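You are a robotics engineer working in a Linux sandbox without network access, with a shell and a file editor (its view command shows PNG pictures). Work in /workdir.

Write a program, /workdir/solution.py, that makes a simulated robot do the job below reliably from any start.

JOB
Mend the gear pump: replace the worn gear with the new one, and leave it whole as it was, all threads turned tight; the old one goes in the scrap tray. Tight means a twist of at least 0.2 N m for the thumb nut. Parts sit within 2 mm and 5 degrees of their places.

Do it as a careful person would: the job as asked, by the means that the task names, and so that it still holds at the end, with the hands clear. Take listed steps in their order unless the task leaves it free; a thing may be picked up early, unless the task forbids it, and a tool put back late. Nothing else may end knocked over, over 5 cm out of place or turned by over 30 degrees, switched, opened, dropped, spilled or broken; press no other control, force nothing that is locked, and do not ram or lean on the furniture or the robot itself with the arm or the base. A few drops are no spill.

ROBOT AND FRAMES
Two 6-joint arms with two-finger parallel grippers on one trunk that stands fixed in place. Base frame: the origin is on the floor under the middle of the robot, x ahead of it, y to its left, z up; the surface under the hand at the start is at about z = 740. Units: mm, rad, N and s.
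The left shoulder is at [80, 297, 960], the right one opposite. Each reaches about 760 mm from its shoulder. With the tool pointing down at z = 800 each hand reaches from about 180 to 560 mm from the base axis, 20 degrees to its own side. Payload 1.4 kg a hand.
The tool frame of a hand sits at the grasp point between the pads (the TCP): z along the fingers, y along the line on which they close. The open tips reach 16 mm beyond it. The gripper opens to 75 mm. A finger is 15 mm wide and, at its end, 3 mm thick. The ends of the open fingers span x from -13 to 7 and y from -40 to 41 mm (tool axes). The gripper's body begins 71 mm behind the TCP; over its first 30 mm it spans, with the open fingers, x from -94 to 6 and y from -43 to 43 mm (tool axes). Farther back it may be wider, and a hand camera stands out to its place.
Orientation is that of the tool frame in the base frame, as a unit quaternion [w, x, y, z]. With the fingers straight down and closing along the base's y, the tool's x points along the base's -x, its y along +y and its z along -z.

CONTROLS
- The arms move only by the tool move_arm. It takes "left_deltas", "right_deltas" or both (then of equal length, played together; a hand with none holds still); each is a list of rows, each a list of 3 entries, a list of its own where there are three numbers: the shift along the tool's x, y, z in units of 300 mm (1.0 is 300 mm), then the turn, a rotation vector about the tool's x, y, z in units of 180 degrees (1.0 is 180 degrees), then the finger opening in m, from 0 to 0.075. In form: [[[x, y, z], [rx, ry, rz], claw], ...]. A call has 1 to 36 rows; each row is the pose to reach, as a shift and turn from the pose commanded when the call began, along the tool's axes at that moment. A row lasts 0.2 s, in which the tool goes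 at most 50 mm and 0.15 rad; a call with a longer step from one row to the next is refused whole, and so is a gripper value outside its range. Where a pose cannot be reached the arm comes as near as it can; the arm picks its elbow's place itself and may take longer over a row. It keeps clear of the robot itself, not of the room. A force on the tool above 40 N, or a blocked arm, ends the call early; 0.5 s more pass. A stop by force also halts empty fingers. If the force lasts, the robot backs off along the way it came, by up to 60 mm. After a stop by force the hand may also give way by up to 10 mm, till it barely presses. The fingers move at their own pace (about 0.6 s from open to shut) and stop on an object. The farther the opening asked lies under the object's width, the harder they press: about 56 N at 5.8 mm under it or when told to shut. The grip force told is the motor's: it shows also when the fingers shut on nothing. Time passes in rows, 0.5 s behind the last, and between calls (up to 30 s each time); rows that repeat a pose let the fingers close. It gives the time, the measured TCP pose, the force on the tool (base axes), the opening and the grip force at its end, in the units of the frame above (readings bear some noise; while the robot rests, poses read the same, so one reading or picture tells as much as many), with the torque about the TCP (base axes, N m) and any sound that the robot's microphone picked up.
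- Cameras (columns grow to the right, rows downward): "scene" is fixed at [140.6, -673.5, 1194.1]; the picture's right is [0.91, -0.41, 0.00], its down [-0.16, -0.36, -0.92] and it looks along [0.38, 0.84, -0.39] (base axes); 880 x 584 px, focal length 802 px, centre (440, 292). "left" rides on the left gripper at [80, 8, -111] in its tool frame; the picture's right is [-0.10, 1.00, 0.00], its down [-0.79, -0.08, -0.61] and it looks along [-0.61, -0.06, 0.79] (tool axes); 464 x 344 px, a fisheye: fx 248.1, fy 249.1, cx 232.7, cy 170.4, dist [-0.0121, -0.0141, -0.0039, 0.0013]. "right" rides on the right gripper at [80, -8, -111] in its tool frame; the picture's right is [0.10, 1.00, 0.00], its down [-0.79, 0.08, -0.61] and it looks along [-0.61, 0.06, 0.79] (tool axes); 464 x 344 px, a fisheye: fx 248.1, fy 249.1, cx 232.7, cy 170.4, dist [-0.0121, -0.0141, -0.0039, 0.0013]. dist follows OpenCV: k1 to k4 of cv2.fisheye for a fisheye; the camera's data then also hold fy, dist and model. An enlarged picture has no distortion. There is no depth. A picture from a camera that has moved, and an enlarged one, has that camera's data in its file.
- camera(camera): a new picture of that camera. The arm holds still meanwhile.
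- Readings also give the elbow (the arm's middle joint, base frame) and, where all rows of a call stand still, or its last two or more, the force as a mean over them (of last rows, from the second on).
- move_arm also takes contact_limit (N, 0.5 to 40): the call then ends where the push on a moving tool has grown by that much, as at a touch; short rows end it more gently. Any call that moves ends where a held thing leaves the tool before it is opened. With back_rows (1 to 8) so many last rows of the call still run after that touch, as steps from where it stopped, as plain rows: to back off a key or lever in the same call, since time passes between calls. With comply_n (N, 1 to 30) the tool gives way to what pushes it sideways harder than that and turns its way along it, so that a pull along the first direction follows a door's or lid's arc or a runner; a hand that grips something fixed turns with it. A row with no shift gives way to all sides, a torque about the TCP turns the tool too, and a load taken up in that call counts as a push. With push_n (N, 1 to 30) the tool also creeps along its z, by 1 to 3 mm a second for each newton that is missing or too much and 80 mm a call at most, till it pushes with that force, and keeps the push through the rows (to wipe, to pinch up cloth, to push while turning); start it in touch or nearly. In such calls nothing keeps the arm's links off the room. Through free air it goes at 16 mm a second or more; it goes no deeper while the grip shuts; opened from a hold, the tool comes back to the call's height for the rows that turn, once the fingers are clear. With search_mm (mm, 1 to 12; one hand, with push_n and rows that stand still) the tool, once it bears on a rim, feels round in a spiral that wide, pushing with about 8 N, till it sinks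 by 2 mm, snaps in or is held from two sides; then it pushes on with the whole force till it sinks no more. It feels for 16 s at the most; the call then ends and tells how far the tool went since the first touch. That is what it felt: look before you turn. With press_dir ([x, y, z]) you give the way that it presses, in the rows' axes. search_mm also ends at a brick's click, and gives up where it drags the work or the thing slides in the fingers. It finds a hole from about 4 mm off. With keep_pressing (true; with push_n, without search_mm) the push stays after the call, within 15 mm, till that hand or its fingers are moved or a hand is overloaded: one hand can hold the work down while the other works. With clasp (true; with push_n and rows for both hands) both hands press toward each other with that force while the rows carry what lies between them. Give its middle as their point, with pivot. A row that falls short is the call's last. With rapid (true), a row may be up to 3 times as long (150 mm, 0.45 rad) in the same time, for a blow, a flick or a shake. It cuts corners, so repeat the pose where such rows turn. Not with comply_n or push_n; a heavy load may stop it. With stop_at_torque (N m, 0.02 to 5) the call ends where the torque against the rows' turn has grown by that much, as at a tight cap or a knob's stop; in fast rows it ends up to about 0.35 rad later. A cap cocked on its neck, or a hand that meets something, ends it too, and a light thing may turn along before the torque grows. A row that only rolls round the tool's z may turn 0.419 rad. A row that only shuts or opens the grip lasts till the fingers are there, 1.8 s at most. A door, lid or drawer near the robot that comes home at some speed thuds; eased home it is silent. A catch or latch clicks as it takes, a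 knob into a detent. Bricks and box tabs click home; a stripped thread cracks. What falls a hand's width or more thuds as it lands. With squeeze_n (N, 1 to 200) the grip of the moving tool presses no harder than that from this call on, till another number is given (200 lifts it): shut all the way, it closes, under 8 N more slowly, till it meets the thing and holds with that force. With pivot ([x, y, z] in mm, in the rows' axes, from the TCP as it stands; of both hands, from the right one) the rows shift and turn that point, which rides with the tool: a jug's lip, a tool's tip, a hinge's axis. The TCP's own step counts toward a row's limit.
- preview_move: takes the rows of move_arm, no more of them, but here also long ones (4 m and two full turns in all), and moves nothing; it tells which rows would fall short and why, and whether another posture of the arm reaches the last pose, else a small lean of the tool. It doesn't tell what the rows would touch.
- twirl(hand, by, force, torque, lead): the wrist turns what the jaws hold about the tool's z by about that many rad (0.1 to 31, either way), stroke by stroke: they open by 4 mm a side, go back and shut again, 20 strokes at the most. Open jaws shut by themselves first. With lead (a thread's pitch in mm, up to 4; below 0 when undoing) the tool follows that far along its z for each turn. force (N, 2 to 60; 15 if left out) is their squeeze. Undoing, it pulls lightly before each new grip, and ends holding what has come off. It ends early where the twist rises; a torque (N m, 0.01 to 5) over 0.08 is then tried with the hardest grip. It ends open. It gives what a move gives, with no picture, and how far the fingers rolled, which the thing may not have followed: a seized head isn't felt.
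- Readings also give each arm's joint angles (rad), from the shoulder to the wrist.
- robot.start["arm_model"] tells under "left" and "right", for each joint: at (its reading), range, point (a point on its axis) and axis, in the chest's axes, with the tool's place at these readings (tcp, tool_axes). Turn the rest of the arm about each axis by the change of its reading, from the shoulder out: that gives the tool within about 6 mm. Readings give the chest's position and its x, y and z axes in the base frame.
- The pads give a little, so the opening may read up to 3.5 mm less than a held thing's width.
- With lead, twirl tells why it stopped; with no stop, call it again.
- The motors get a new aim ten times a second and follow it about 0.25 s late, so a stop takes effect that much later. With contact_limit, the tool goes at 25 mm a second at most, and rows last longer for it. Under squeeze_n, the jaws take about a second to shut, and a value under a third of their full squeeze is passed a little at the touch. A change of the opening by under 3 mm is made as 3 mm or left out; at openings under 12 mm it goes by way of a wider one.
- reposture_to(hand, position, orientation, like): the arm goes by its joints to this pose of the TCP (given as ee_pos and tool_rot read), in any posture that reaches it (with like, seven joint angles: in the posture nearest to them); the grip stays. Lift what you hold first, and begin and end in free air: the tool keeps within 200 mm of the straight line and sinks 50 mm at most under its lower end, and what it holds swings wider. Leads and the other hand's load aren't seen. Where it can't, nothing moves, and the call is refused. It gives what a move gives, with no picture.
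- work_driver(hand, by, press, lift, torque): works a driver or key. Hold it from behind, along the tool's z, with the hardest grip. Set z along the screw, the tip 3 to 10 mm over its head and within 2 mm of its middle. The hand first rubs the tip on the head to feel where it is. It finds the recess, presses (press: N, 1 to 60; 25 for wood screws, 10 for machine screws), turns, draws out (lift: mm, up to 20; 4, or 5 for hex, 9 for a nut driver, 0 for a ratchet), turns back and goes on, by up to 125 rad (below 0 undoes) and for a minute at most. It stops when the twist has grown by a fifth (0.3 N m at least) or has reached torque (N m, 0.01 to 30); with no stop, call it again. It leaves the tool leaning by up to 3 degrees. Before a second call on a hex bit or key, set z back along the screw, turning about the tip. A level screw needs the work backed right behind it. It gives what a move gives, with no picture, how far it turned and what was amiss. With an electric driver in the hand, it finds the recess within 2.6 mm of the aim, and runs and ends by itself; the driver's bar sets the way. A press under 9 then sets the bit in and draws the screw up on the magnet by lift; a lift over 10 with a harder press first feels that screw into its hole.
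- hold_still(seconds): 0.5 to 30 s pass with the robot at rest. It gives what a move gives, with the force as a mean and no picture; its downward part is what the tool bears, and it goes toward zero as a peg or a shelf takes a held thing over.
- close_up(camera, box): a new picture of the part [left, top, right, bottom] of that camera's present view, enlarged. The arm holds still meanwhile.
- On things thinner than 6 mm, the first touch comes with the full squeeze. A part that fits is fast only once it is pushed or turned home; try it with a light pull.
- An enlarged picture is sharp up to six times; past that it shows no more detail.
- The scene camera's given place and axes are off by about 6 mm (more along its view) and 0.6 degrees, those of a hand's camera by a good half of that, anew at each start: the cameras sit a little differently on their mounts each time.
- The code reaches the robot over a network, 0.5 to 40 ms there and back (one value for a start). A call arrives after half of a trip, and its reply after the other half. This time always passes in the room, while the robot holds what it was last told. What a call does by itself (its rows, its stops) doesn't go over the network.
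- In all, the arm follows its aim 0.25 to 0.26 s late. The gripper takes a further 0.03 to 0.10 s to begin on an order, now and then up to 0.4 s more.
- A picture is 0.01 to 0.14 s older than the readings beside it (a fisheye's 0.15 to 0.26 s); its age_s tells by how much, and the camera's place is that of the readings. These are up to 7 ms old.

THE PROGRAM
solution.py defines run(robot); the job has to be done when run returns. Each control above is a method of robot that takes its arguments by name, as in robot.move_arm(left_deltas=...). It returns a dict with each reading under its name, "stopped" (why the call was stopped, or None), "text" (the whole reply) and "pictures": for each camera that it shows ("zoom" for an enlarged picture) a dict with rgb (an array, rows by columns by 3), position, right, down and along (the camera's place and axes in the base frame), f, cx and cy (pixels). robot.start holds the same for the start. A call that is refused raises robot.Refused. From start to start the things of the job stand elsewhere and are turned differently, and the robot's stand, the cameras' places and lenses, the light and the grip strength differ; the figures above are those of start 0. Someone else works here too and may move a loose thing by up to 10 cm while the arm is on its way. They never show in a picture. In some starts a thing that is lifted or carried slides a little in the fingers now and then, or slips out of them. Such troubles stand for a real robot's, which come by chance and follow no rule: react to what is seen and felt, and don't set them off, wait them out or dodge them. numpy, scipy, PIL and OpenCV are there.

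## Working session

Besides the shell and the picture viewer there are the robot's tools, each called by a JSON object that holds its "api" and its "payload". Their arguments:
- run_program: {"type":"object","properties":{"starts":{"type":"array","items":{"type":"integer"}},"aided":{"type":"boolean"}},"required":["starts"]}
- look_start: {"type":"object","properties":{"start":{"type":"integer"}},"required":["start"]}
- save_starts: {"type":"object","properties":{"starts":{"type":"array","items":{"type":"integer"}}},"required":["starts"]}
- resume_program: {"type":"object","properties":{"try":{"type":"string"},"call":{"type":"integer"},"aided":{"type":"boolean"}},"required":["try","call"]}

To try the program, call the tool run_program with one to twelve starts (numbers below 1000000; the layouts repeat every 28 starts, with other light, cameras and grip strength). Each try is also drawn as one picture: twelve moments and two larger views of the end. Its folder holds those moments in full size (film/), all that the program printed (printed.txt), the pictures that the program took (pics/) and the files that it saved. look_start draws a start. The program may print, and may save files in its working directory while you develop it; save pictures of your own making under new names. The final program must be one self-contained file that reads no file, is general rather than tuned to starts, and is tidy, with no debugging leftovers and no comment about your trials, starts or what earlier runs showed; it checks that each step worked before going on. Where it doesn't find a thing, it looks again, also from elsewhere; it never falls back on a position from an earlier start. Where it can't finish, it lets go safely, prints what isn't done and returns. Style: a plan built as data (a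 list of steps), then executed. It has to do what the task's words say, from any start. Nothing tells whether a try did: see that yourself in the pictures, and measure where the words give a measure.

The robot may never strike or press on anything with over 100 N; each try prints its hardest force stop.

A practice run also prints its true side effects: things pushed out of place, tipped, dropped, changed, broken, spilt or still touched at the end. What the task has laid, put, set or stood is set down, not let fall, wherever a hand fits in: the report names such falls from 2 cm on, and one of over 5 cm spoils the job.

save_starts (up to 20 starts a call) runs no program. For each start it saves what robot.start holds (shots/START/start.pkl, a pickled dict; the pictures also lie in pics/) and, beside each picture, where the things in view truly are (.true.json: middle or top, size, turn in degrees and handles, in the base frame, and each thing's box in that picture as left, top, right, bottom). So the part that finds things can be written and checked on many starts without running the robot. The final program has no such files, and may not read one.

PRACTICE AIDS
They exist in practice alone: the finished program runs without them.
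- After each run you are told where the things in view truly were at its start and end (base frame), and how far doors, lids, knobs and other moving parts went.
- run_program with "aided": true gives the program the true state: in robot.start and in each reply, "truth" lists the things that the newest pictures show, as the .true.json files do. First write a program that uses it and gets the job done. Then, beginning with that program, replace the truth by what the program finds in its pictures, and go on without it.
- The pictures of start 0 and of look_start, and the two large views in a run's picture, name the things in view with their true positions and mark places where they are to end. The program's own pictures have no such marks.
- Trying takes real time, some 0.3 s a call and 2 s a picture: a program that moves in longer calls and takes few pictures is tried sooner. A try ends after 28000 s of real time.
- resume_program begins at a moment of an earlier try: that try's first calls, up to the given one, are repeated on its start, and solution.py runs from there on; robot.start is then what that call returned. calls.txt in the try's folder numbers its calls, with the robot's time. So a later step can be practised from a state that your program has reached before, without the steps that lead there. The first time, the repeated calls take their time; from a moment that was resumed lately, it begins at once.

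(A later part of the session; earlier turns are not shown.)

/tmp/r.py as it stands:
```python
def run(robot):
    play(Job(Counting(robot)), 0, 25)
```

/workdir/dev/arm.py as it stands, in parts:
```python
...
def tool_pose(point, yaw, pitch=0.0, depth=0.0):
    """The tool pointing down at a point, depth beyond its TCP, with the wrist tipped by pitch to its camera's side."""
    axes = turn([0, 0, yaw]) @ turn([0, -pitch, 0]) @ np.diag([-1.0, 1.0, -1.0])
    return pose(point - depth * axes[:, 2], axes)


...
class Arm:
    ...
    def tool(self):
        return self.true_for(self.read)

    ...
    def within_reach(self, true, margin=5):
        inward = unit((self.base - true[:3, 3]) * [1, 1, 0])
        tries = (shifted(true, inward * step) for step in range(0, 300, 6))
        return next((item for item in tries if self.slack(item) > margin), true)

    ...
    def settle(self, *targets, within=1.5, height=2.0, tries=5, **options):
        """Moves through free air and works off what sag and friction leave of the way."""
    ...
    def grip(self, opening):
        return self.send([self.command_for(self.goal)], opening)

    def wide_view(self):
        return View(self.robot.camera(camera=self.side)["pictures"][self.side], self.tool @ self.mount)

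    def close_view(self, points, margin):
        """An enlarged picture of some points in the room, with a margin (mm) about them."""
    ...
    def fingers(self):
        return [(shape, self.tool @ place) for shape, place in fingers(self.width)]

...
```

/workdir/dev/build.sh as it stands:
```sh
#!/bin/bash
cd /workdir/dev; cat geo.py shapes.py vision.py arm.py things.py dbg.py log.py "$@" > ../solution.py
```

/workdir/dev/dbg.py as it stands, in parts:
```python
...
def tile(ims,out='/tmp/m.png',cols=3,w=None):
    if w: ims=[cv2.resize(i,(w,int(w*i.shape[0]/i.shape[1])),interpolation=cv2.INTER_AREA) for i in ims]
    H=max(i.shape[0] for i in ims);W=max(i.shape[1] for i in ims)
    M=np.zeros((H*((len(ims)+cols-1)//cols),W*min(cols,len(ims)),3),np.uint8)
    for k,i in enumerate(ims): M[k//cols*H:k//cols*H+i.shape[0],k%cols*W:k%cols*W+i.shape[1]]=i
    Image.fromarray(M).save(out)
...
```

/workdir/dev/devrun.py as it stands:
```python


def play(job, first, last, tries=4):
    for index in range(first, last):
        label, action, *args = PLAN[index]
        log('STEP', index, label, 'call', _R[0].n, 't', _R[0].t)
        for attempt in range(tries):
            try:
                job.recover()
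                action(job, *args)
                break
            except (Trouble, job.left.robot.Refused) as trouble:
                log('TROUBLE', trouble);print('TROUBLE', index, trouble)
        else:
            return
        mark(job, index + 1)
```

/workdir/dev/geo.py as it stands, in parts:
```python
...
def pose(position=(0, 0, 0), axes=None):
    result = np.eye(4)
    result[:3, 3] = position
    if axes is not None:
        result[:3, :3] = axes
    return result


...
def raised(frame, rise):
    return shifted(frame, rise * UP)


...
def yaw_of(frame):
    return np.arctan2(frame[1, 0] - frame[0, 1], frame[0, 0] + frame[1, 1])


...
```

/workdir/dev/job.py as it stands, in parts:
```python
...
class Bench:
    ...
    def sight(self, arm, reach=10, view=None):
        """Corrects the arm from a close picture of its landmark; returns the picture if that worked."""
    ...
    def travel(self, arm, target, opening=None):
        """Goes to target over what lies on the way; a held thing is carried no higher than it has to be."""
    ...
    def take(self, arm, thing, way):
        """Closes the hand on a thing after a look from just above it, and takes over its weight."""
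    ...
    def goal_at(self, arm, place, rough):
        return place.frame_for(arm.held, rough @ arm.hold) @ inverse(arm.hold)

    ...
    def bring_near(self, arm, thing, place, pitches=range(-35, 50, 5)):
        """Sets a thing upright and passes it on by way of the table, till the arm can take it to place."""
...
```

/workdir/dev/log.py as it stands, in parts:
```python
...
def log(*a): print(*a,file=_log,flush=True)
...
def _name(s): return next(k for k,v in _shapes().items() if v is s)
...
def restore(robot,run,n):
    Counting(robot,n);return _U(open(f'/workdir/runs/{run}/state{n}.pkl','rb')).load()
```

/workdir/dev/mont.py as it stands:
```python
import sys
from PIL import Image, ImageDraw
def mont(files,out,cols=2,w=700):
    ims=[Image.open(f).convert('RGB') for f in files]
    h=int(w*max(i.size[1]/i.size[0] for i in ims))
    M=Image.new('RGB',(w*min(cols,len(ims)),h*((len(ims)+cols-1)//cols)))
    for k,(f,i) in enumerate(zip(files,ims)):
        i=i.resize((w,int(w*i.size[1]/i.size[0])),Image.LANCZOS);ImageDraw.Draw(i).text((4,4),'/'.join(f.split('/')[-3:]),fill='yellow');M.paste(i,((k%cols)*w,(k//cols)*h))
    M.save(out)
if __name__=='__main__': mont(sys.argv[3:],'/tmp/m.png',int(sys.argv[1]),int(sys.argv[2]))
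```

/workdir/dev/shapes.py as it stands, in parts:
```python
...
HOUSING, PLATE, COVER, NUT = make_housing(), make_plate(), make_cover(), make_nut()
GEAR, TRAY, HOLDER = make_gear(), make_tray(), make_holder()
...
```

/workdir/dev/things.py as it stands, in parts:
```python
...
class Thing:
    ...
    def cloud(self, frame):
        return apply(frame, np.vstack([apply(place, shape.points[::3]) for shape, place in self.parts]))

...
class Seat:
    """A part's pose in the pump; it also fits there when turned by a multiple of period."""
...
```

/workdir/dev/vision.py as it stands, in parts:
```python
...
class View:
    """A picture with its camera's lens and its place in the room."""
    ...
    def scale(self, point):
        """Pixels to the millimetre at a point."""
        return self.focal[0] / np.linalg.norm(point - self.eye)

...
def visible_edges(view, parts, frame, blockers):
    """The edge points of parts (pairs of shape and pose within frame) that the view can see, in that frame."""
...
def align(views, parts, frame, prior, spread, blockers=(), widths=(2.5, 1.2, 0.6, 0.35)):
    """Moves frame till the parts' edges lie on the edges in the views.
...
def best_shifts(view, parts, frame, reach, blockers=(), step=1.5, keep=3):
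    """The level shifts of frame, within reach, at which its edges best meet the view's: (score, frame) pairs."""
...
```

View /tmp/m.png

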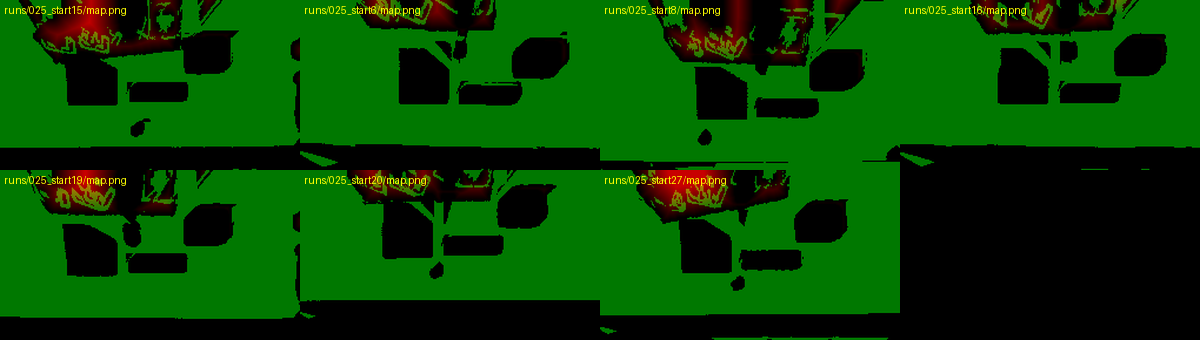

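```bash
cd /workdir/runs; sed -n 205,235p 025_start6/log.txt | cut -c1-170; sed -n 340,356p 025_start6/calls.txt | cut -c1-200; sed -n 170,184p 023_start2/log.txt | cut -c1-170
```

```text
  closed on wear plate w 54.8 F [-1.1  0.   0.2] [0.04 0.   0.01]
  lifted [-0.3  0.4 10.3 -0.1 -0.1  0. ] [ 0.4  0.  -2.1]
    settle 1 True [-1.  -0.5  0.7  0.2 -0.2  0. ] trim [ 0.2 -2.7  1.9 -0.4 -0.1 -0.2]
  held wear plate 0.81 285 moved [ 1.1 -0.1 -0.2 -0.2  0.2 -0. ] tilt 0.3 w 54.8
    settle 2 True [ 0.1 -0.3 -0.3  0.1  0.2 -0.1] trim [-2.1 -0.7 -3.2 -0.2  0.4  0.3]
  down [-1.6 -0.3 -0.9 -0.3  0.   0.1] [-2.  -1.   0.8]
MARK call 328 t 793.1 next step 10
STEP 10 tell the worn gear from the sound one call 328 t 793.1
  sight 0.60 623 corr [-0.7 -0.4 -0.5 -0.4  0.4 -0.3]
  bore (0, -18) 0.62 223 phase 14.8 brown 0.49
  bore (0, 18) 0.63 218 phase 0.1 brown -0.06
MARK call 332 t 799.6 next step 11
STEP 11 take out the worn gear call 332 t 799.6
  way 0.6536690799823897 [-15.01  10.  ] [300.  76. 740.]
  sight 0.55 1035 corr [ 0.1  0.5  1.2 -0.   0.3 -0.1]
    settle 0 True [ 0.4 -2.4  0.6  0.1  0.  -0.6] trim [-2.1 -0.7 -3.2 -0.2  0.4  0.3]
  sight 0.54 1018 corr [ 0.1  0.2  0.   0.1  0.2 -0.2]
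    settle 3 True [ 1.3  0.2  0.4  0.1 -0.3  0. ] trim [-0.1 -2.  -0.7 -0.2  0.3 -0.3]
    settle 1 True [ 0.2  0.4  0.5  0.1 -0.2 -0.1] trim [-0.5 -1.3 -1.9 -0.1  0.2 -0.3]
  closed on worn gear w 11.3 F [1.4 0.2 0.2] [ 0.01  0.04 -0.01]
  lifted [ 0.3  0.8 10.5  0.1  0.2  0. ] [-0.6 -0.7 -3. ]
    settle 1 True [-0.1 -0.7  2.1 -0.1 -0.2 -0. ] trim [ 1.1 -2.1  2.  -0.3 -0.2 -0.1]
   STOP left stopped in row 1 (left hand): the held thing left the tool; the commanded pose is now the measured one
   SLIP worn gear at [441.32 152.57 826.79] since 8.7 from [440.53 156.99 751.  ] call 352
TROUBLE the worn gear slipped out of the fingers
  look worn gear False 0.43 315/308 at [697.12 122.48 759.43] tilt 90 yaw 107
  look worn gear False 0.40 309/309 at [747.03  61.4  758.79] tilt 84 yaw -96
  look worn gear False 0.41 282/310 at [ 204.02 -192.88  762.99] tilt 96 yaw 8
  look worn gear False 0.41 310/309 at [721.03 170.45 756.9 ] tilt 84 yaw -102
  look worn gear False 0.45 311/312 at [203.61  13.37 762.79] tilt 89 yaw -3
  look worn gear False 0.42 308/309 at [709.9  224.14 760.06] tilt 89 yaw 88
340 807.6 s move_arm
341 808.3 s move_arm
342 809.1 s move_arm
343 810.4 s move_arm
344 811.1 s move_arm
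345 812.0 s move_arm
346 813.0 s move_arm
347 814.5 s move_arm
348 816.2 s move_arm
349 817.0 s move_arm
350 818.3 s move_arm
351 819.2 s move_arm
352 820.7 s hold_still
353 821.6 s move_arm
354 823.5 s move_arm
355 825.8 s move_arm
356 826.8 s hold_still
MARK call 335 t 782.0 next step 8
STEP 8 take off the cover call 335 t 782.0
  way 1.7543203862860068 [-89.27  15.  ] [416. 524. 740.]
  sight 0.66 755 corr [-0.4  0.2 -0.8 -0.   0.2  0. ]
    settle 0 True [-1.   0.2 -2.6  0.3  0.2 -0.2] trim [-1.4  0.1  4.6 -0.2  0.4 -0.1]
  sight 0.64 767 corr [-0.4  0.2  0.1  0.1  0.1 -0.1]
    settle 0 True [-0.3  0.1 -3.4  0.1  0.2 -0.2] trim [-1.4  0.1  4.6 -0.2  0.4 -0.1]
    settle 1 True [-0.7  0.3 -0.5  0.1  0.1 -0.1] trim [-1.8  0.2  1.8 -0.1  0.5 -0.2]
  closed on cover w 25.8 F [-6.7  2.1  0.1] [-0.08 -0.11  0.07]
   STOP left stopped in row 5 (left hand): the held thing left the tool; the commanded pose is now the measured one
TROUBLE the cover slipped out of the fingers
  way 1.5807133741999206 [-89.21  20.  ] [416. 524. 740.]
  sight 0.67 771 corr [ 0.3 -1.7 -0.  -0.3 -0.  -0. ]
    settle 0 True [ 2.3  0.1  0.8 -0.  -0.9  0.3] trim [-1.8  0.2  1.8 -0.1  0.5 -0.2]
  sight 0.63 735 corr [-0.8 -0.1  0.   0.1  0.1 -0. ]
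```

```bash
cd /workdir/dev; grep MARK ../runs/025_start8/log.txt | tr '\n' ';'; echo; grep MARK ../runs/025_start20/log.txt | tr '\n' ';'
cat > /tmp/drop.py <<'EOF'

LOOKOUTS = [((-50, 0, 150), 0, 15), ((-20, 70, 150), -1.3, 10), ((-20, -70, 150), 1.3, 10), ((70, 0, 170), 0, -5)]
def survey_pump(job, tag):
    arm = job.left; out = []
    for off, yaw, pitch in LOOKOUTS:
        job.travel(arm, arm.within_reach(tool_pose(job.pump.frame[:3, 3] + off, yaw, np.radians(pitch))), 75)
        ok = job.sight(arm) is not None
        v = arm.close_view(job.pump.cloud(job.pump.frame), 45)
        w = arm.wide_view()
        out.append(dict(rgb=v.rgb, focal=v.focal, middle=v.middle, dist=v.dist, place=v.place, tool=arm.tool, width=arm.width, ok=ok, wide=w.rgb))
    pickle.dump(dict(views=out, pump=job.pump.frame, parts=[(_name(s), p) for s, p in job.pump.parts],
                     standing=[(_name(t.shape), t.frame) for t in job.standing()]), open(f'drop_{tag}.pkl', 'wb'))
    tile([o['rgb'] for o in out], f'drop_{tag}.png', 4, 400)

def drop(job, thing, off, rise, tag, period=0):
    arm = job.left
    seat = Seat(job.pump, pose(off), period)
    way = job.bring_near(arm, thing, seat, range(0, 35, 5))
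    job.take(arm, thing, way)
    goal = raised(job.goal_at(arm, seat, way.goal), rise)
    job.travel(arm, goal)
    arm.settle(goal)
    arm.held = None; thing.frame = arm.tool @ arm.hold; thing.lost = True
    log('DROP', tag, thing.frame[:3, 3], 'pump', job.pump.frame[:3, 3], np.degrees(yaw_of(job.pump.frame)))
    arm.effort = np.zeros(3)
    arm.grip(min(75, arm.width + 20))
    survey_pump(job, tag)
EOF
cat /tmp/drop.py > /tmp/r.py; cat >> /tmp/r.py <<'EOF'
def run(robot):
    job, index = restore(robot, '025_start8', CALL)
    for k, off in enumerate([(27, 46, 58), (-20, 40, 58), (-30, -10, 58), (10, -60, 58)]):
        drop(job, job.nuts[k], off, 28, f'nut{k}')
EOF
```

```text
MARK call 6 t 8.7 next step 1;MARK call 25 t 34.3 next step 2;MARK call 41 t 54.3 next step 3;MARK call 41 t 54.3 next step 4;MARK call 98 t 215.3 next step 5;MARK call 167 t 421.9 next step 6;MARK call 225 t 585.6 next step 7;MARK call 282 t 749.7 next step 8;MARK call 307 t 781.1 next step 9;MARK call 334 t 815.1 next step 10;MARK call 338 t 821.8 next step 11;MARK call 364 t 849.9 next step 12;MARK call 412 t 907.8 next step 13;MARK call 480 t 994.3 next step 14;MARK call 529 t 1044.9 next step 15;MARK call 571 t 1101.0 next step 16;MARK call 649 t 1291.6 next step 17;MARK call 727 t 1477.6 next step 18;MARK call 818 t 1694.8 next step 19;MARK call 893 t 1890.6 next step 20;MARK call 910 t 1910.7 next step 21;MARK call 931 t 1931.2 next step 22;MARK call 944 t 1944.7 next step 23;MARK call 960 t 1961.5 next step 24;MARK call 962 t 1967.5 next step 25;
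MARK call 6 t 8.8 next step 1;MARK call 25 t 35.6 next step 2;MARK call 41 t 55.5 next step 3;MARK call 41 t 55.5 next step 4;MARK call 98 t 218.0 next step 5;MARK call 155 t 381.7 next step 6;MARK call 218 t 550.0 next step 7;MARK call 275 t 714.9 next step 8;MARK call 302 t 746.8 next step 9;MARK call 328 t 778.8 next step 10;MARK call 332 t 784.9 next step 11;MARK call 356 t 812.7 next step 12;MARK call 409 t 873.3 next step 13;MARK call 473 t 940.5 next step 14;MARK call 524 t 994.0 next step 15;MARK call 571 t 1042.0 next step 16;MARK call 645 t 1218.5 next step 17;MARK call 741 t 1421.9 next step 18;MARK call 826 t 1626.0 next step 19;MARK call 922 t 1829.9 next step 20;MARK call 942 t 1852.5 next step 21;MARK call 967 t 1876.8 next step 22;MARK call 983 t 1893.2 next step 23;MARK call 999 t 1909.5 next step 24;MARK call 1001 t 1915.8 next step 25;
```

```bash
cd /workdir/dev; sed -i 's/CALL/571/' /tmp/r.py; ./build.sh job.py steps.py devrun.py /tmp/r.py; cd /tmp; python -c "import runpy; runpy.run_path('/workdir/solution.py')"
```

```text
(no output)
```

{"api": "resume_program", "payload": {"try": "025_start8", "call": 571}}

```text
start 8: the program ran to its end; ended at 1268 s after 163 calls; force stops 0; side effects: none; picture: runs/026_start8/film.png
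truly, at the start (base frame, mm): new gear middle [268.0, 235.0, 768.0], turned -164.0 degrees; beige wear plate middle [388.0, 180.0, 786.0], turned -90.0 degrees; pump cover middle [388.0, 180.0, 801.0], turned -90.0 degrees; thumb nut middle [361.0, 226.0, 810.0], turned -90.0 degrees; thumb nut middle [415.0, 226.0, 810.0], turned -90.0 degrees; thumb nut middle [361.0, 134.0, 810.0], turned -90.0 degrees; thumb nut middle [415.0, 134.0, 810.0], turned -90.0 degrees; scrap top [488.0, -200.0, 744.0], turned -90.0 degrees; gear holder middle [368.0, -40.0, 749.0], turned -90.0 degrees; scrap tray middle [488.0, -200.0, 754.0], turned -90.0 degrees; leaflet middle [608.0, 106.0, 873.0], turned -92.0 degrees
truly, at the end (base frame, mm): beige wear plate middle [388.0, 180.0, 786.0], turned -90.0 degrees; pump cover middle [388.0, 180.0, 801.0], turned -90.0 degrees; thumb nut middle [408.0, 142.0, 810.0], turned -106.0 degrees; thumb nut middle [460.0, 101.0, 751.0], turned -53.0 degrees; thumb nut middle [487.0, 208.0, 752.0], turned 58.0 degrees; thumb nut middle [379.0, 248.0, 757.0], turned -150.0 degrees; worn gear middle [488.0, -199.0, 772.0], turned -166.0 degrees; scrap top [488.0, -200.0, 744.0], turned -90.0 degrees; leaflet middle [609.0, 106.0, 873.0], turned -93.0 degrees; gear holder middle [368.0, -40.0, 749.0], turned -90.0 degrees; green lead middle [308.0, -538.0, 743.0]; green plug middle [427.0, -512.0, 747.0], turned -90.0 degrees; green plug middle [427.0, -564.0, 747.0], turned -90.0 degrees; yellow plug middle [424.0, -616.0, 747.0], turned -90.0 degrees; scrap tray middle [488.0, -200.0, 754.0], turned -90.0 degrees; leaflet middle [879.0, 130.0, 873.0], turned 90.0 degrees
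```

```bash
cd /workdir/dev; python mont.py 1 1600 ../runs/026_start8/drop_nut{0,1,2,3}.png; grep "DROP\|FAIL" ../runs/026_start8/log.txt
```

```text
DROP nut0 [364.86 137.79 826.45] pump [390.76 183.52 740.  ] -179.14025519828382
DROP nut1 [411.58 143.68 826.29] pump [390.58 183.77 740.  ] -179.31051208527896
DROP nut2 [420.94 193.69 826.94] pump [390.5  183.82 740.  ] -179.4505348759012
DROP nut3 [381.11 244.71 826.93] pump [390.55 184.37 740.  ] -179.36036222327846
```

View /tmp/m.png

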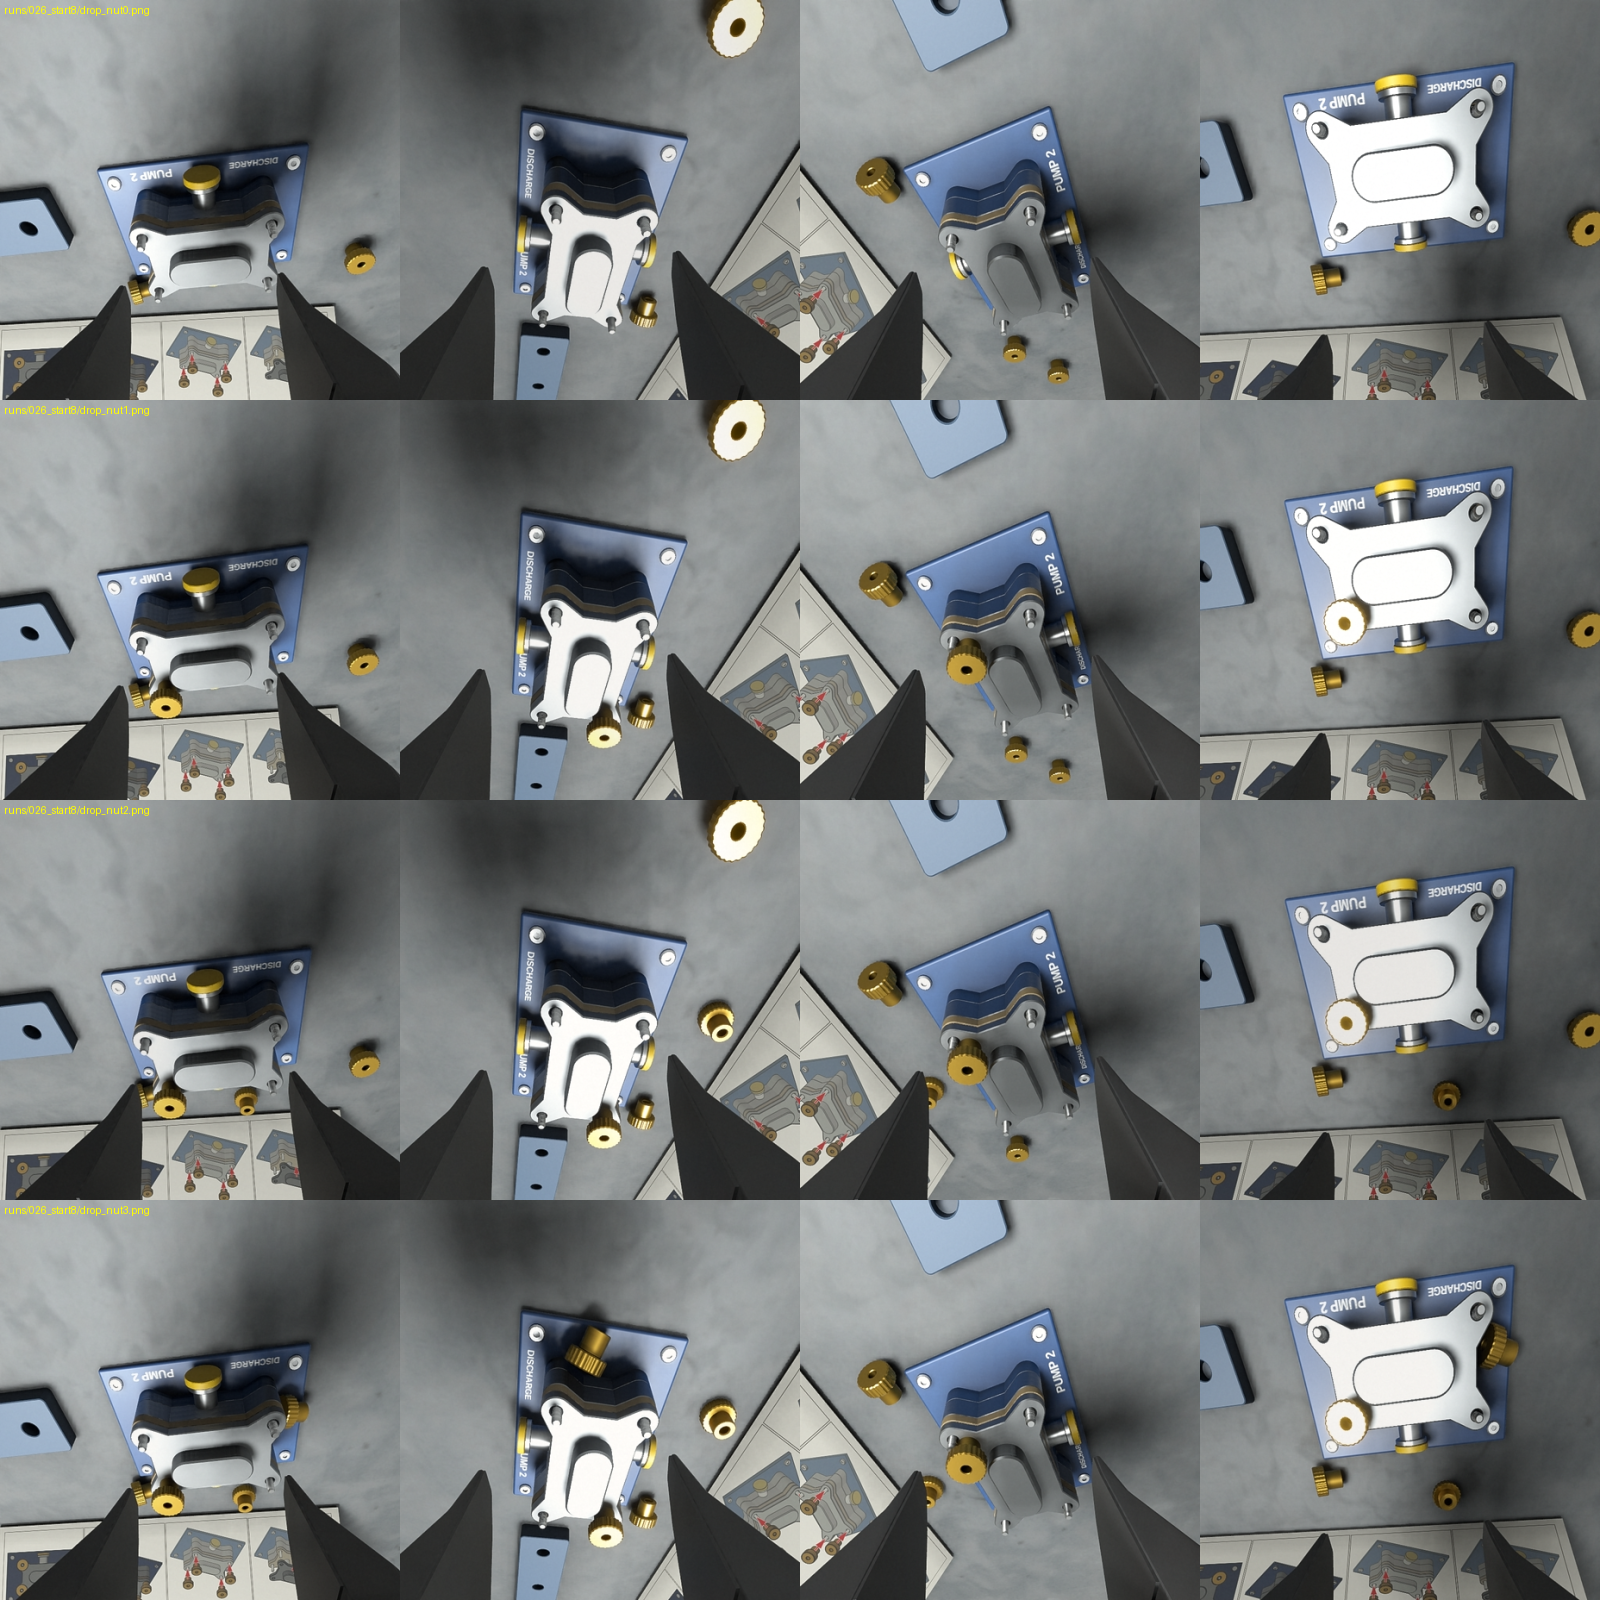

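```bash
cd /workdir/dev; cat /tmp/drop.py > /tmp/r.py; cat >> /tmp/r.py <<'EOF'
def run(robot):
    job, index = restore(robot, '025_start8', 412)
    y = -job.sound_gear.seat[1, 3]
    drop(job, job.new_gear, (3, y, 11), 55, 'gear0')
    drop(job, job.cover, (5, -2.5 * y, 50), 35, 'cover0', 2 * np.pi)
EOF
./build.sh job.py steps.py devrun.py /tmp/r.py; cd /tmp; python -c "import runpy; runpy.run_path('/workdir/solution.py')"
```

```text
(no output)
```

{"api": "resume_program", "payload": {"try": "025_start8", "call": 412}}

```text
start 8: the program ran to its end; ended at 996 s after 80 calls; force stops 0; side effects: none; picture: runs/027_start8/film.png
truly, at the start (base frame, mm): new gear middle [268.0, 235.0, 768.0], turned -164.0 degrees; beige wear plate middle [388.0, 180.0, 786.0], turned -90.0 degrees; pump cover middle [388.0, 180.0, 801.0], turned -90.0 degrees; thumb nut middle [361.0, 226.0, 810.0], turned -90.0 degrees; thumb nut middle [415.0, 226.0, 810.0], turned -90.0 degrees; thumb nut middle [361.0, 134.0, 810.0], turned -90.0 degrees; thumb nut middle [415.0, 134.0, 810.0], turned -90.0 degrees; scrap top [488.0, -200.0, 744.0], turned -90.0 degrees; gear holder middle [368.0, -40.0, 749.0], turned -90.0 degrees; scrap tray middle [488.0, -200.0, 754.0], turned -90.0 degrees; leaflet middle [608.0, 106.0, 873.0], turned -92.0 degrees
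truly, at the end (base frame, mm): steel gear middle [388.0, 198.0, 778.0], turned -89.0 degrees; new gear middle [393.0, 158.0, 788.0], turned -113.0 degrees; beige wear plate middle [432.0, 490.0, 744.0], turned 31.0 degrees; pump cover middle [384.0, 265.0, 788.0], turned -86.0 degrees; thumb nut middle [342.0, 412.0, 752.0], turned -46.0 degrees; thumb nut middle [358.0, 346.0, 752.0], turned -149.0 degrees; thumb nut middle [406.0, 386.0, 752.0], turned -119.0 degrees; thumb nut middle [440.0, 321.0, 752.0], turned -130.0 degrees; worn gear middle [488.0, -199.0, 772.0], turned -166.0 degrees; scrap top [488.0, -200.0, 744.0], turned -90.0 degrees; leaflet middle [608.0, 106.0, 873.0], turned -92.0 degrees; gear holder middle [368.0, -40.0, 749.0], turned -90.0 degrees; green lead middle [308.0, -538.0, 743.0]; green plug middle [427.0, -512.0, 747.0], turned -90.0 degrees; green plug middle [427.0, -564.0, 747.0], turned -90.0 degrees; yellow plug middle [424.0, -616.0, 747.0], turned -90.0 degrees
```

```bash
cd /workdir/dev; cat /tmp/drop.py > /tmp/r.py; cat >> /tmp/r.py <<'EOF'
def run(robot):
    job, index = restore(robot, '025_start8', 412)
    y = -job.sound_gear.seat[1, 3]
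    drop(job, job.new_gear, (25, y, 11), 70, 'gear1')
    drop(job, job.plate, (14, -10, 42), 42, 'plate0', 2 * np.pi)
EOF
./build.sh job.py steps.py devrun.py /tmp/r.py
```

```text
(no output)
```

{"api": "resume_program", "payload": {"try": "025_start8", "call": 412}}

```text
start 8: the program ran to its end; ended at 996 s after 80 calls; force stops 0; side effects: none; picture: runs/028_start8/film.png
truly, at the start (base frame, mm): new gear middle [268.0, 235.0, 768.0], turned -164.0 degrees; beige wear plate middle [388.0, 180.0, 786.0], turned -90.0 degrees; pump cover middle [388.0, 180.0, 801.0], turned -90.0 degrees; thumb nut middle [361.0, 226.0, 810.0], turned -90.0 degrees; thumb nut middle [415.0, 226.0, 810.0], turned -90.0 degrees; thumb nut middle [361.0, 134.0, 810.0], turned -90.0 degrees; thumb nut middle [415.0, 134.0, 810.0], turned -90.0 degrees; scrap top [488.0, -200.0, 744.0], turned -90.0 degrees; gear holder middle [368.0, -40.0, 749.0], turned -90.0 degrees; scrap tray middle [488.0, -200.0, 754.0], turned -90.0 degrees; leaflet middle [608.0, 106.0, 873.0], turned -92.0 degrees
truly, at the end (base frame, mm): steel gear middle [388.0, 198.0, 778.0], turned -90.0 degrees; new gear middle [394.0, -496.0, 761.0], turned 102.0 degrees; beige wear plate middle [304.0, 185.0, 747.0], turned -89.0 degrees; pump cover middle [280.0, 507.0, 751.0], turned 45.0 degrees; thumb nut middle [342.0, 412.0, 752.0], turned -46.0 degrees; thumb nut middle [358.0, 346.0, 752.0], turned -149.0 degrees; thumb nut middle [406.0, 386.0, 752.0], turned -119.0 degrees; thumb nut middle [440.0, 321.0, 752.0], turned -130.0 degrees; worn gear middle [488.0, -199.0, 772.0], turned -166.0 degrees; scrap top [488.0, -200.0, 744.0], turned -90.0 degrees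; leaflet middle [608.0, 106.0, 873.0], turned -92.0 degrees; gear holder middle [368.0, -40.0, 749.0], turned -90.0 degrees; green lead middle [309.0, -539.0, 743.0]; green plug middle [427.0, -518.0, 747.0], turned -92.0 degrees; green plug middle [427.0, -564.0, 747.0], turned -90.0 degrees; yellow plug middle [424.0, -616.0, 747.0], turned -90.0 degrees
```

```bash
cd /workdir/dev; cat /tmp/drop.py > /tmp/r.py; cat >> /tmp/r.py <<'EOF'
def run(robot):
    job, index = restore(robot, '025_start8', 412)
    drop(job, job.plate, (45, -20, 42), 42, 'plate1', 2 * np.pi)
    drop(job, job.cover, (-12, -25, 50), 35, 'cover1', 2 * np.pi)
EOF
./build.sh job.py steps.py devrun.py /tmp/r.py
```

```text
(no output)
```

{"api": "resume_program", "payload": {"try": "025_start8", "call": 412}}

```text
start 8: the program ran to its end; ended at 1041 s after 117 calls; force stops 0; side effects: none; picture: runs/029_start8/film.png
truly, at the start (base frame, mm): new gear middle [268.0, 235.0, 768.0], turned -164.0 degrees; beige wear plate middle [388.0, 180.0, 786.0], turned -90.0 degrees; pump cover middle [388.0, 180.0, 801.0], turned -90.0 degrees; thumb nut middle [361.0, 226.0, 810.0], turned -90.0 degrees; thumb nut middle [415.0, 226.0, 810.0], turned -90.0 degrees; thumb nut middle [361.0, 134.0, 810.0], turned -90.0 degrees; thumb nut middle [415.0, 134.0, 810.0], turned -90.0 degrees; scrap top [488.0, -200.0, 744.0], turned -90.0 degrees; gear holder middle [368.0, -40.0, 749.0], turned -90.0 degrees; scrap tray middle [488.0, -200.0, 754.0], turned -90.0 degrees; leaflet middle [608.0, 106.0, 873.0], turned -92.0 degrees
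truly, at the end (base frame, mm): steel gear middle [388.0, 198.0, 778.0], turned -91.0 degrees; new gear middle [268.0, 235.0, 768.0], turned -164.0 degrees; beige wear plate middle [295.0, 152.0, 763.0], turned -131.0 degrees; pump cover middle [385.0, 225.0, 808.0], turned -110.0 degrees; thumb nut middle [342.0, 412.0, 752.0], turned -46.0 degrees; thumb nut middle [358.0, 346.0, 752.0], turned -149.0 degrees; thumb nut middle [406.0, 386.0, 752.0], turned -119.0 degrees; thumb nut middle [440.0, 321.0, 752.0], turned -130.0 degrees; worn gear middle [488.0, -199.0, 772.0], turned -166.0 degrees; scrap top [488.0, -200.0, 744.0], turned -90.0 degrees; leaflet middle [608.0, 106.0, 873.0], turned -92.0 degrees; gear holder middle [368.0, -40.0, 749.0], turned -90.0 degrees; green lead middle [308.0, -538.0, 743.0]; green plug middle [427.0, -512.0, 747.0], turned -90.0 degrees; green plug middle [427.0, -564.0, 747.0], turned -90.0 degrees; yellow plug middle [424.0, -616.0, 747.0], turned -90.0 degrees
```

```bash
cd /workdir/dev; python mont.py 1 1300 ../runs/027_start8/drop_{gear0,cover0}.png ../runs/028_start8/drop_plate0.png ../runs/029_start8/drop_{plate1,cover1}.png; grep "DROP\|FAIL" ../runs/02[789]_start8/log.txt
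```

```text
../runs/027_start8/log.txt:DROP gear0 [386.73 164.76 805.29] pump [388.69 181.94 740.  ] -179.82958184949592
../runs/027_start8/log.txt:DROP cover0 [384.23 227.79 825.48] pump [389.74 184.01 740.  ] -179.58059091756286
../runs/028_start8/log.txt:DROP gear1 [363.83 164.32 820.91] pump [388.69 181.94 740.  ] -179.82958184949592
../runs/028_start8/log.txt:DROP plate0 [376.44 194.77 824.22] pump [390.12 184.06 740.  ] -179.5788568621788
../runs/029_start8/log.txt:DROP plate1 [344.52 201.61 823.14] pump [388.69 181.94 740.  ] -179.82958184949592
../runs/029_start8/log.txt:DROP cover1 [401.16 209.39 825.26] pump [389.76 183.75 740.  ] -179.63840534332823
../runs/029_start8/log.txt:  sight FAILED 0.37 795
../runs/029_start8/log.txt:  sight FAILED 0.37 795
../runs/029_start8/log.txt:  sight FAILED 0.32 838
../runs/029_start8/log.txt:  sight FAILED 0.32 839
```

View /tmp/m.png

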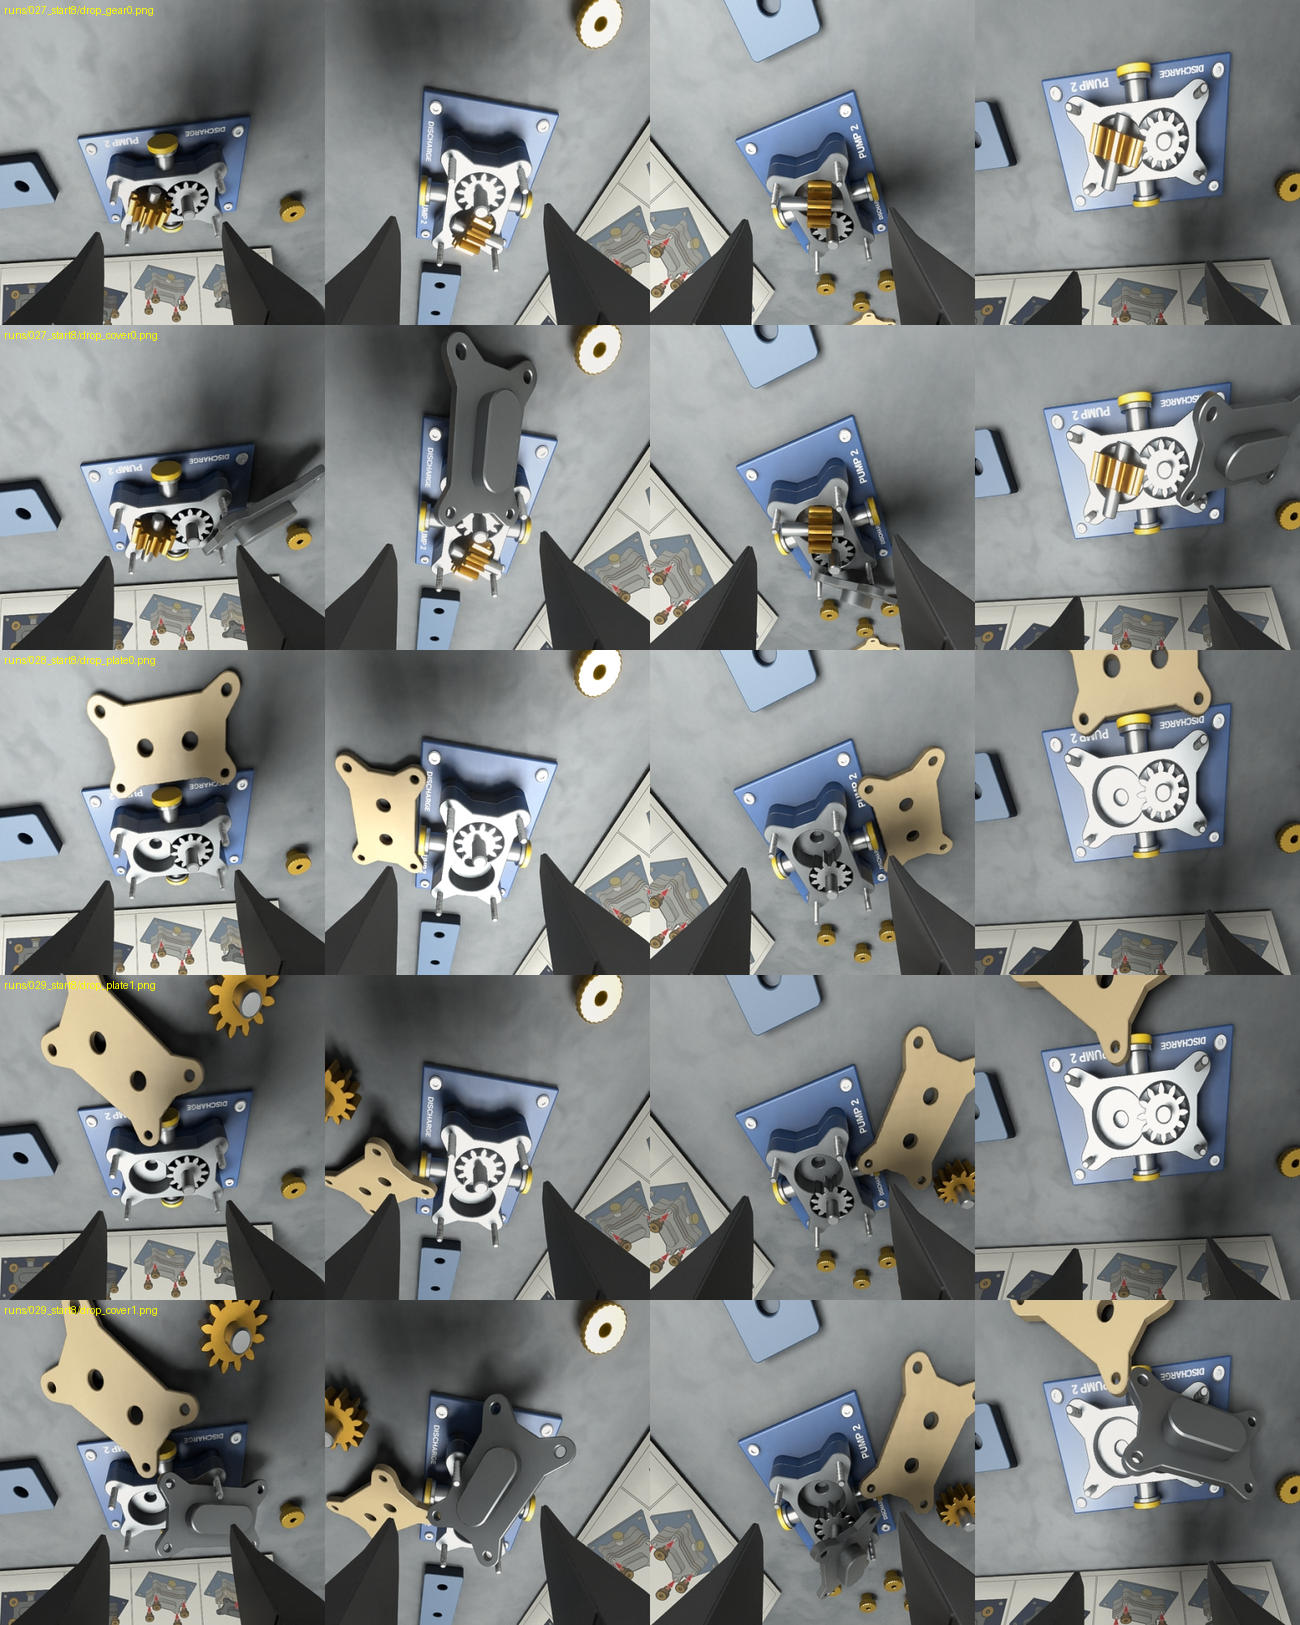

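```bash
cd /workdir/dev; cat off.py; cat > /tmp/t1.py <<'EOF'
exec(open('/workdir/dev/env.py').read())
import time
SH=dict(HOUSING=HOUSING,PLATE=PLATE,COVER=COVER,NUT=NUT,GEAR=GEAR,TRAY=TRAY,HOLDER=HOLDER)
def load(f):
    d=pickle.load(open('/workdir/runs/'+f,'rb'))
    views=[]
    for o in d['views']:
        v=View(dict(rgb=o['rgb'],f=o['focal'][0],fy=o['focal'][1],cx=o['middle'][0],cy=o['middle'][1],dist=o['dist']),o['place']);v.tool=o['tool'];v.width=o['width']
        v.fingers=[(s,v.tool@p) for s,p in fingers(v.width)];views.append(v)
    return views,d['pump'],[(SH[n],f) for n,f in d['standing']]
CASES=[('026_start8/drop_nut0.pkl','thumb nut',(460,101,751)),('026_start8/drop_nut1.pkl','thumb nut',(408,142,810)),('026_start8/drop_nut2.pkl','thumb nut',(487,208,752)),('026_start8/drop_nut3.pkl','thumb nut',(379,248,757)),
('027_start8/drop_gear0.pkl','new gear',(393,158,788)),('027_start8/drop_cover0.pkl','cover',(384,265,788)),('028_start8/drop_plate0.pkl','wear plate',(304,185,747)),('029_start8/drop_plate1.pkl','wear plate',(295,152,763)),('029_start8/drop_cover1.pkl','cover',(385,225,808))]
EOF
cat > /tmp/t2.py <<'EOF'
exec(open('/tmp/t1.py').read())
views,pump,standing=load(CASES[0][0])
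for v in views: print(v.rgb.shape,v.focal,v.eye-pump[:3,3],v.scale(pump[:3,3]))
for S in (NUT,GEAR,PLATE,COVER):
    t=time.time()
    for k in range(20): visible_edges(views[3],[(S,pose())],raised(pump,40),())
    t1=time.time()
    for k in range(20): best_shifts(views[3],[(S,pose())],raised(pump,40),120,(),5)
    t2=time.time()
    align(views,[(S,pose())],raised(pump,40),raised(pump,40),(10,10,10,10,10,10),standing)
    print(len(S.points),(t1-t)/20,(t2-t1)/20,time.time()-t2)
EOF
python /tmp/t2.py; nproc
```

```text
import pickle,json,time,sys,glob
def load(f):
    d=json.load(open(f.replace('.png','.json')));d['rgb']=np.array(Image.open(f).convert('RGB'));return d
def mount(sign):
    right, along = unit([-0.098 * sign, 0.9952, 0]), unit([-0.6093, -0.06 * sign, 0.7907])
    return pose([80.5, 8 * sign, -110.5], np.c_[right, np.cross(along, right), along])
def onplane(v,uv,axis,val):
    r=v.rays(np.array(uv,float));return v.eye+r*((val-v.eye[axis])/r[:,axis])[:,None]
(464, 464, 3) [347.4 347.4] [-155.84    6.41  238.9 ] 1.2176355514050752
(464, 464, 3) [422.6 422.6] [-37.18 165.37 251.27] 1.394284391933805
(464, 464, 3) [398.8 398.8] [ -52.21 -160.14  247.12] 1.3335042117678082
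(464, 464, 3) [358.7 358.7] [ -4.25   6.83 292.78] 1.2246710651694481
172 0.0005133271217346192 0.020335161685943605 0.09161996841430664
446 0.0018324851989746094 0.027351891994476317 0.08596920967102051
413 0.0018964290618896484 0.029333508014678954 0.06853795051574707
502 0.0022234678268432616 0.02730278968811035 0.08196449279785156
2
```

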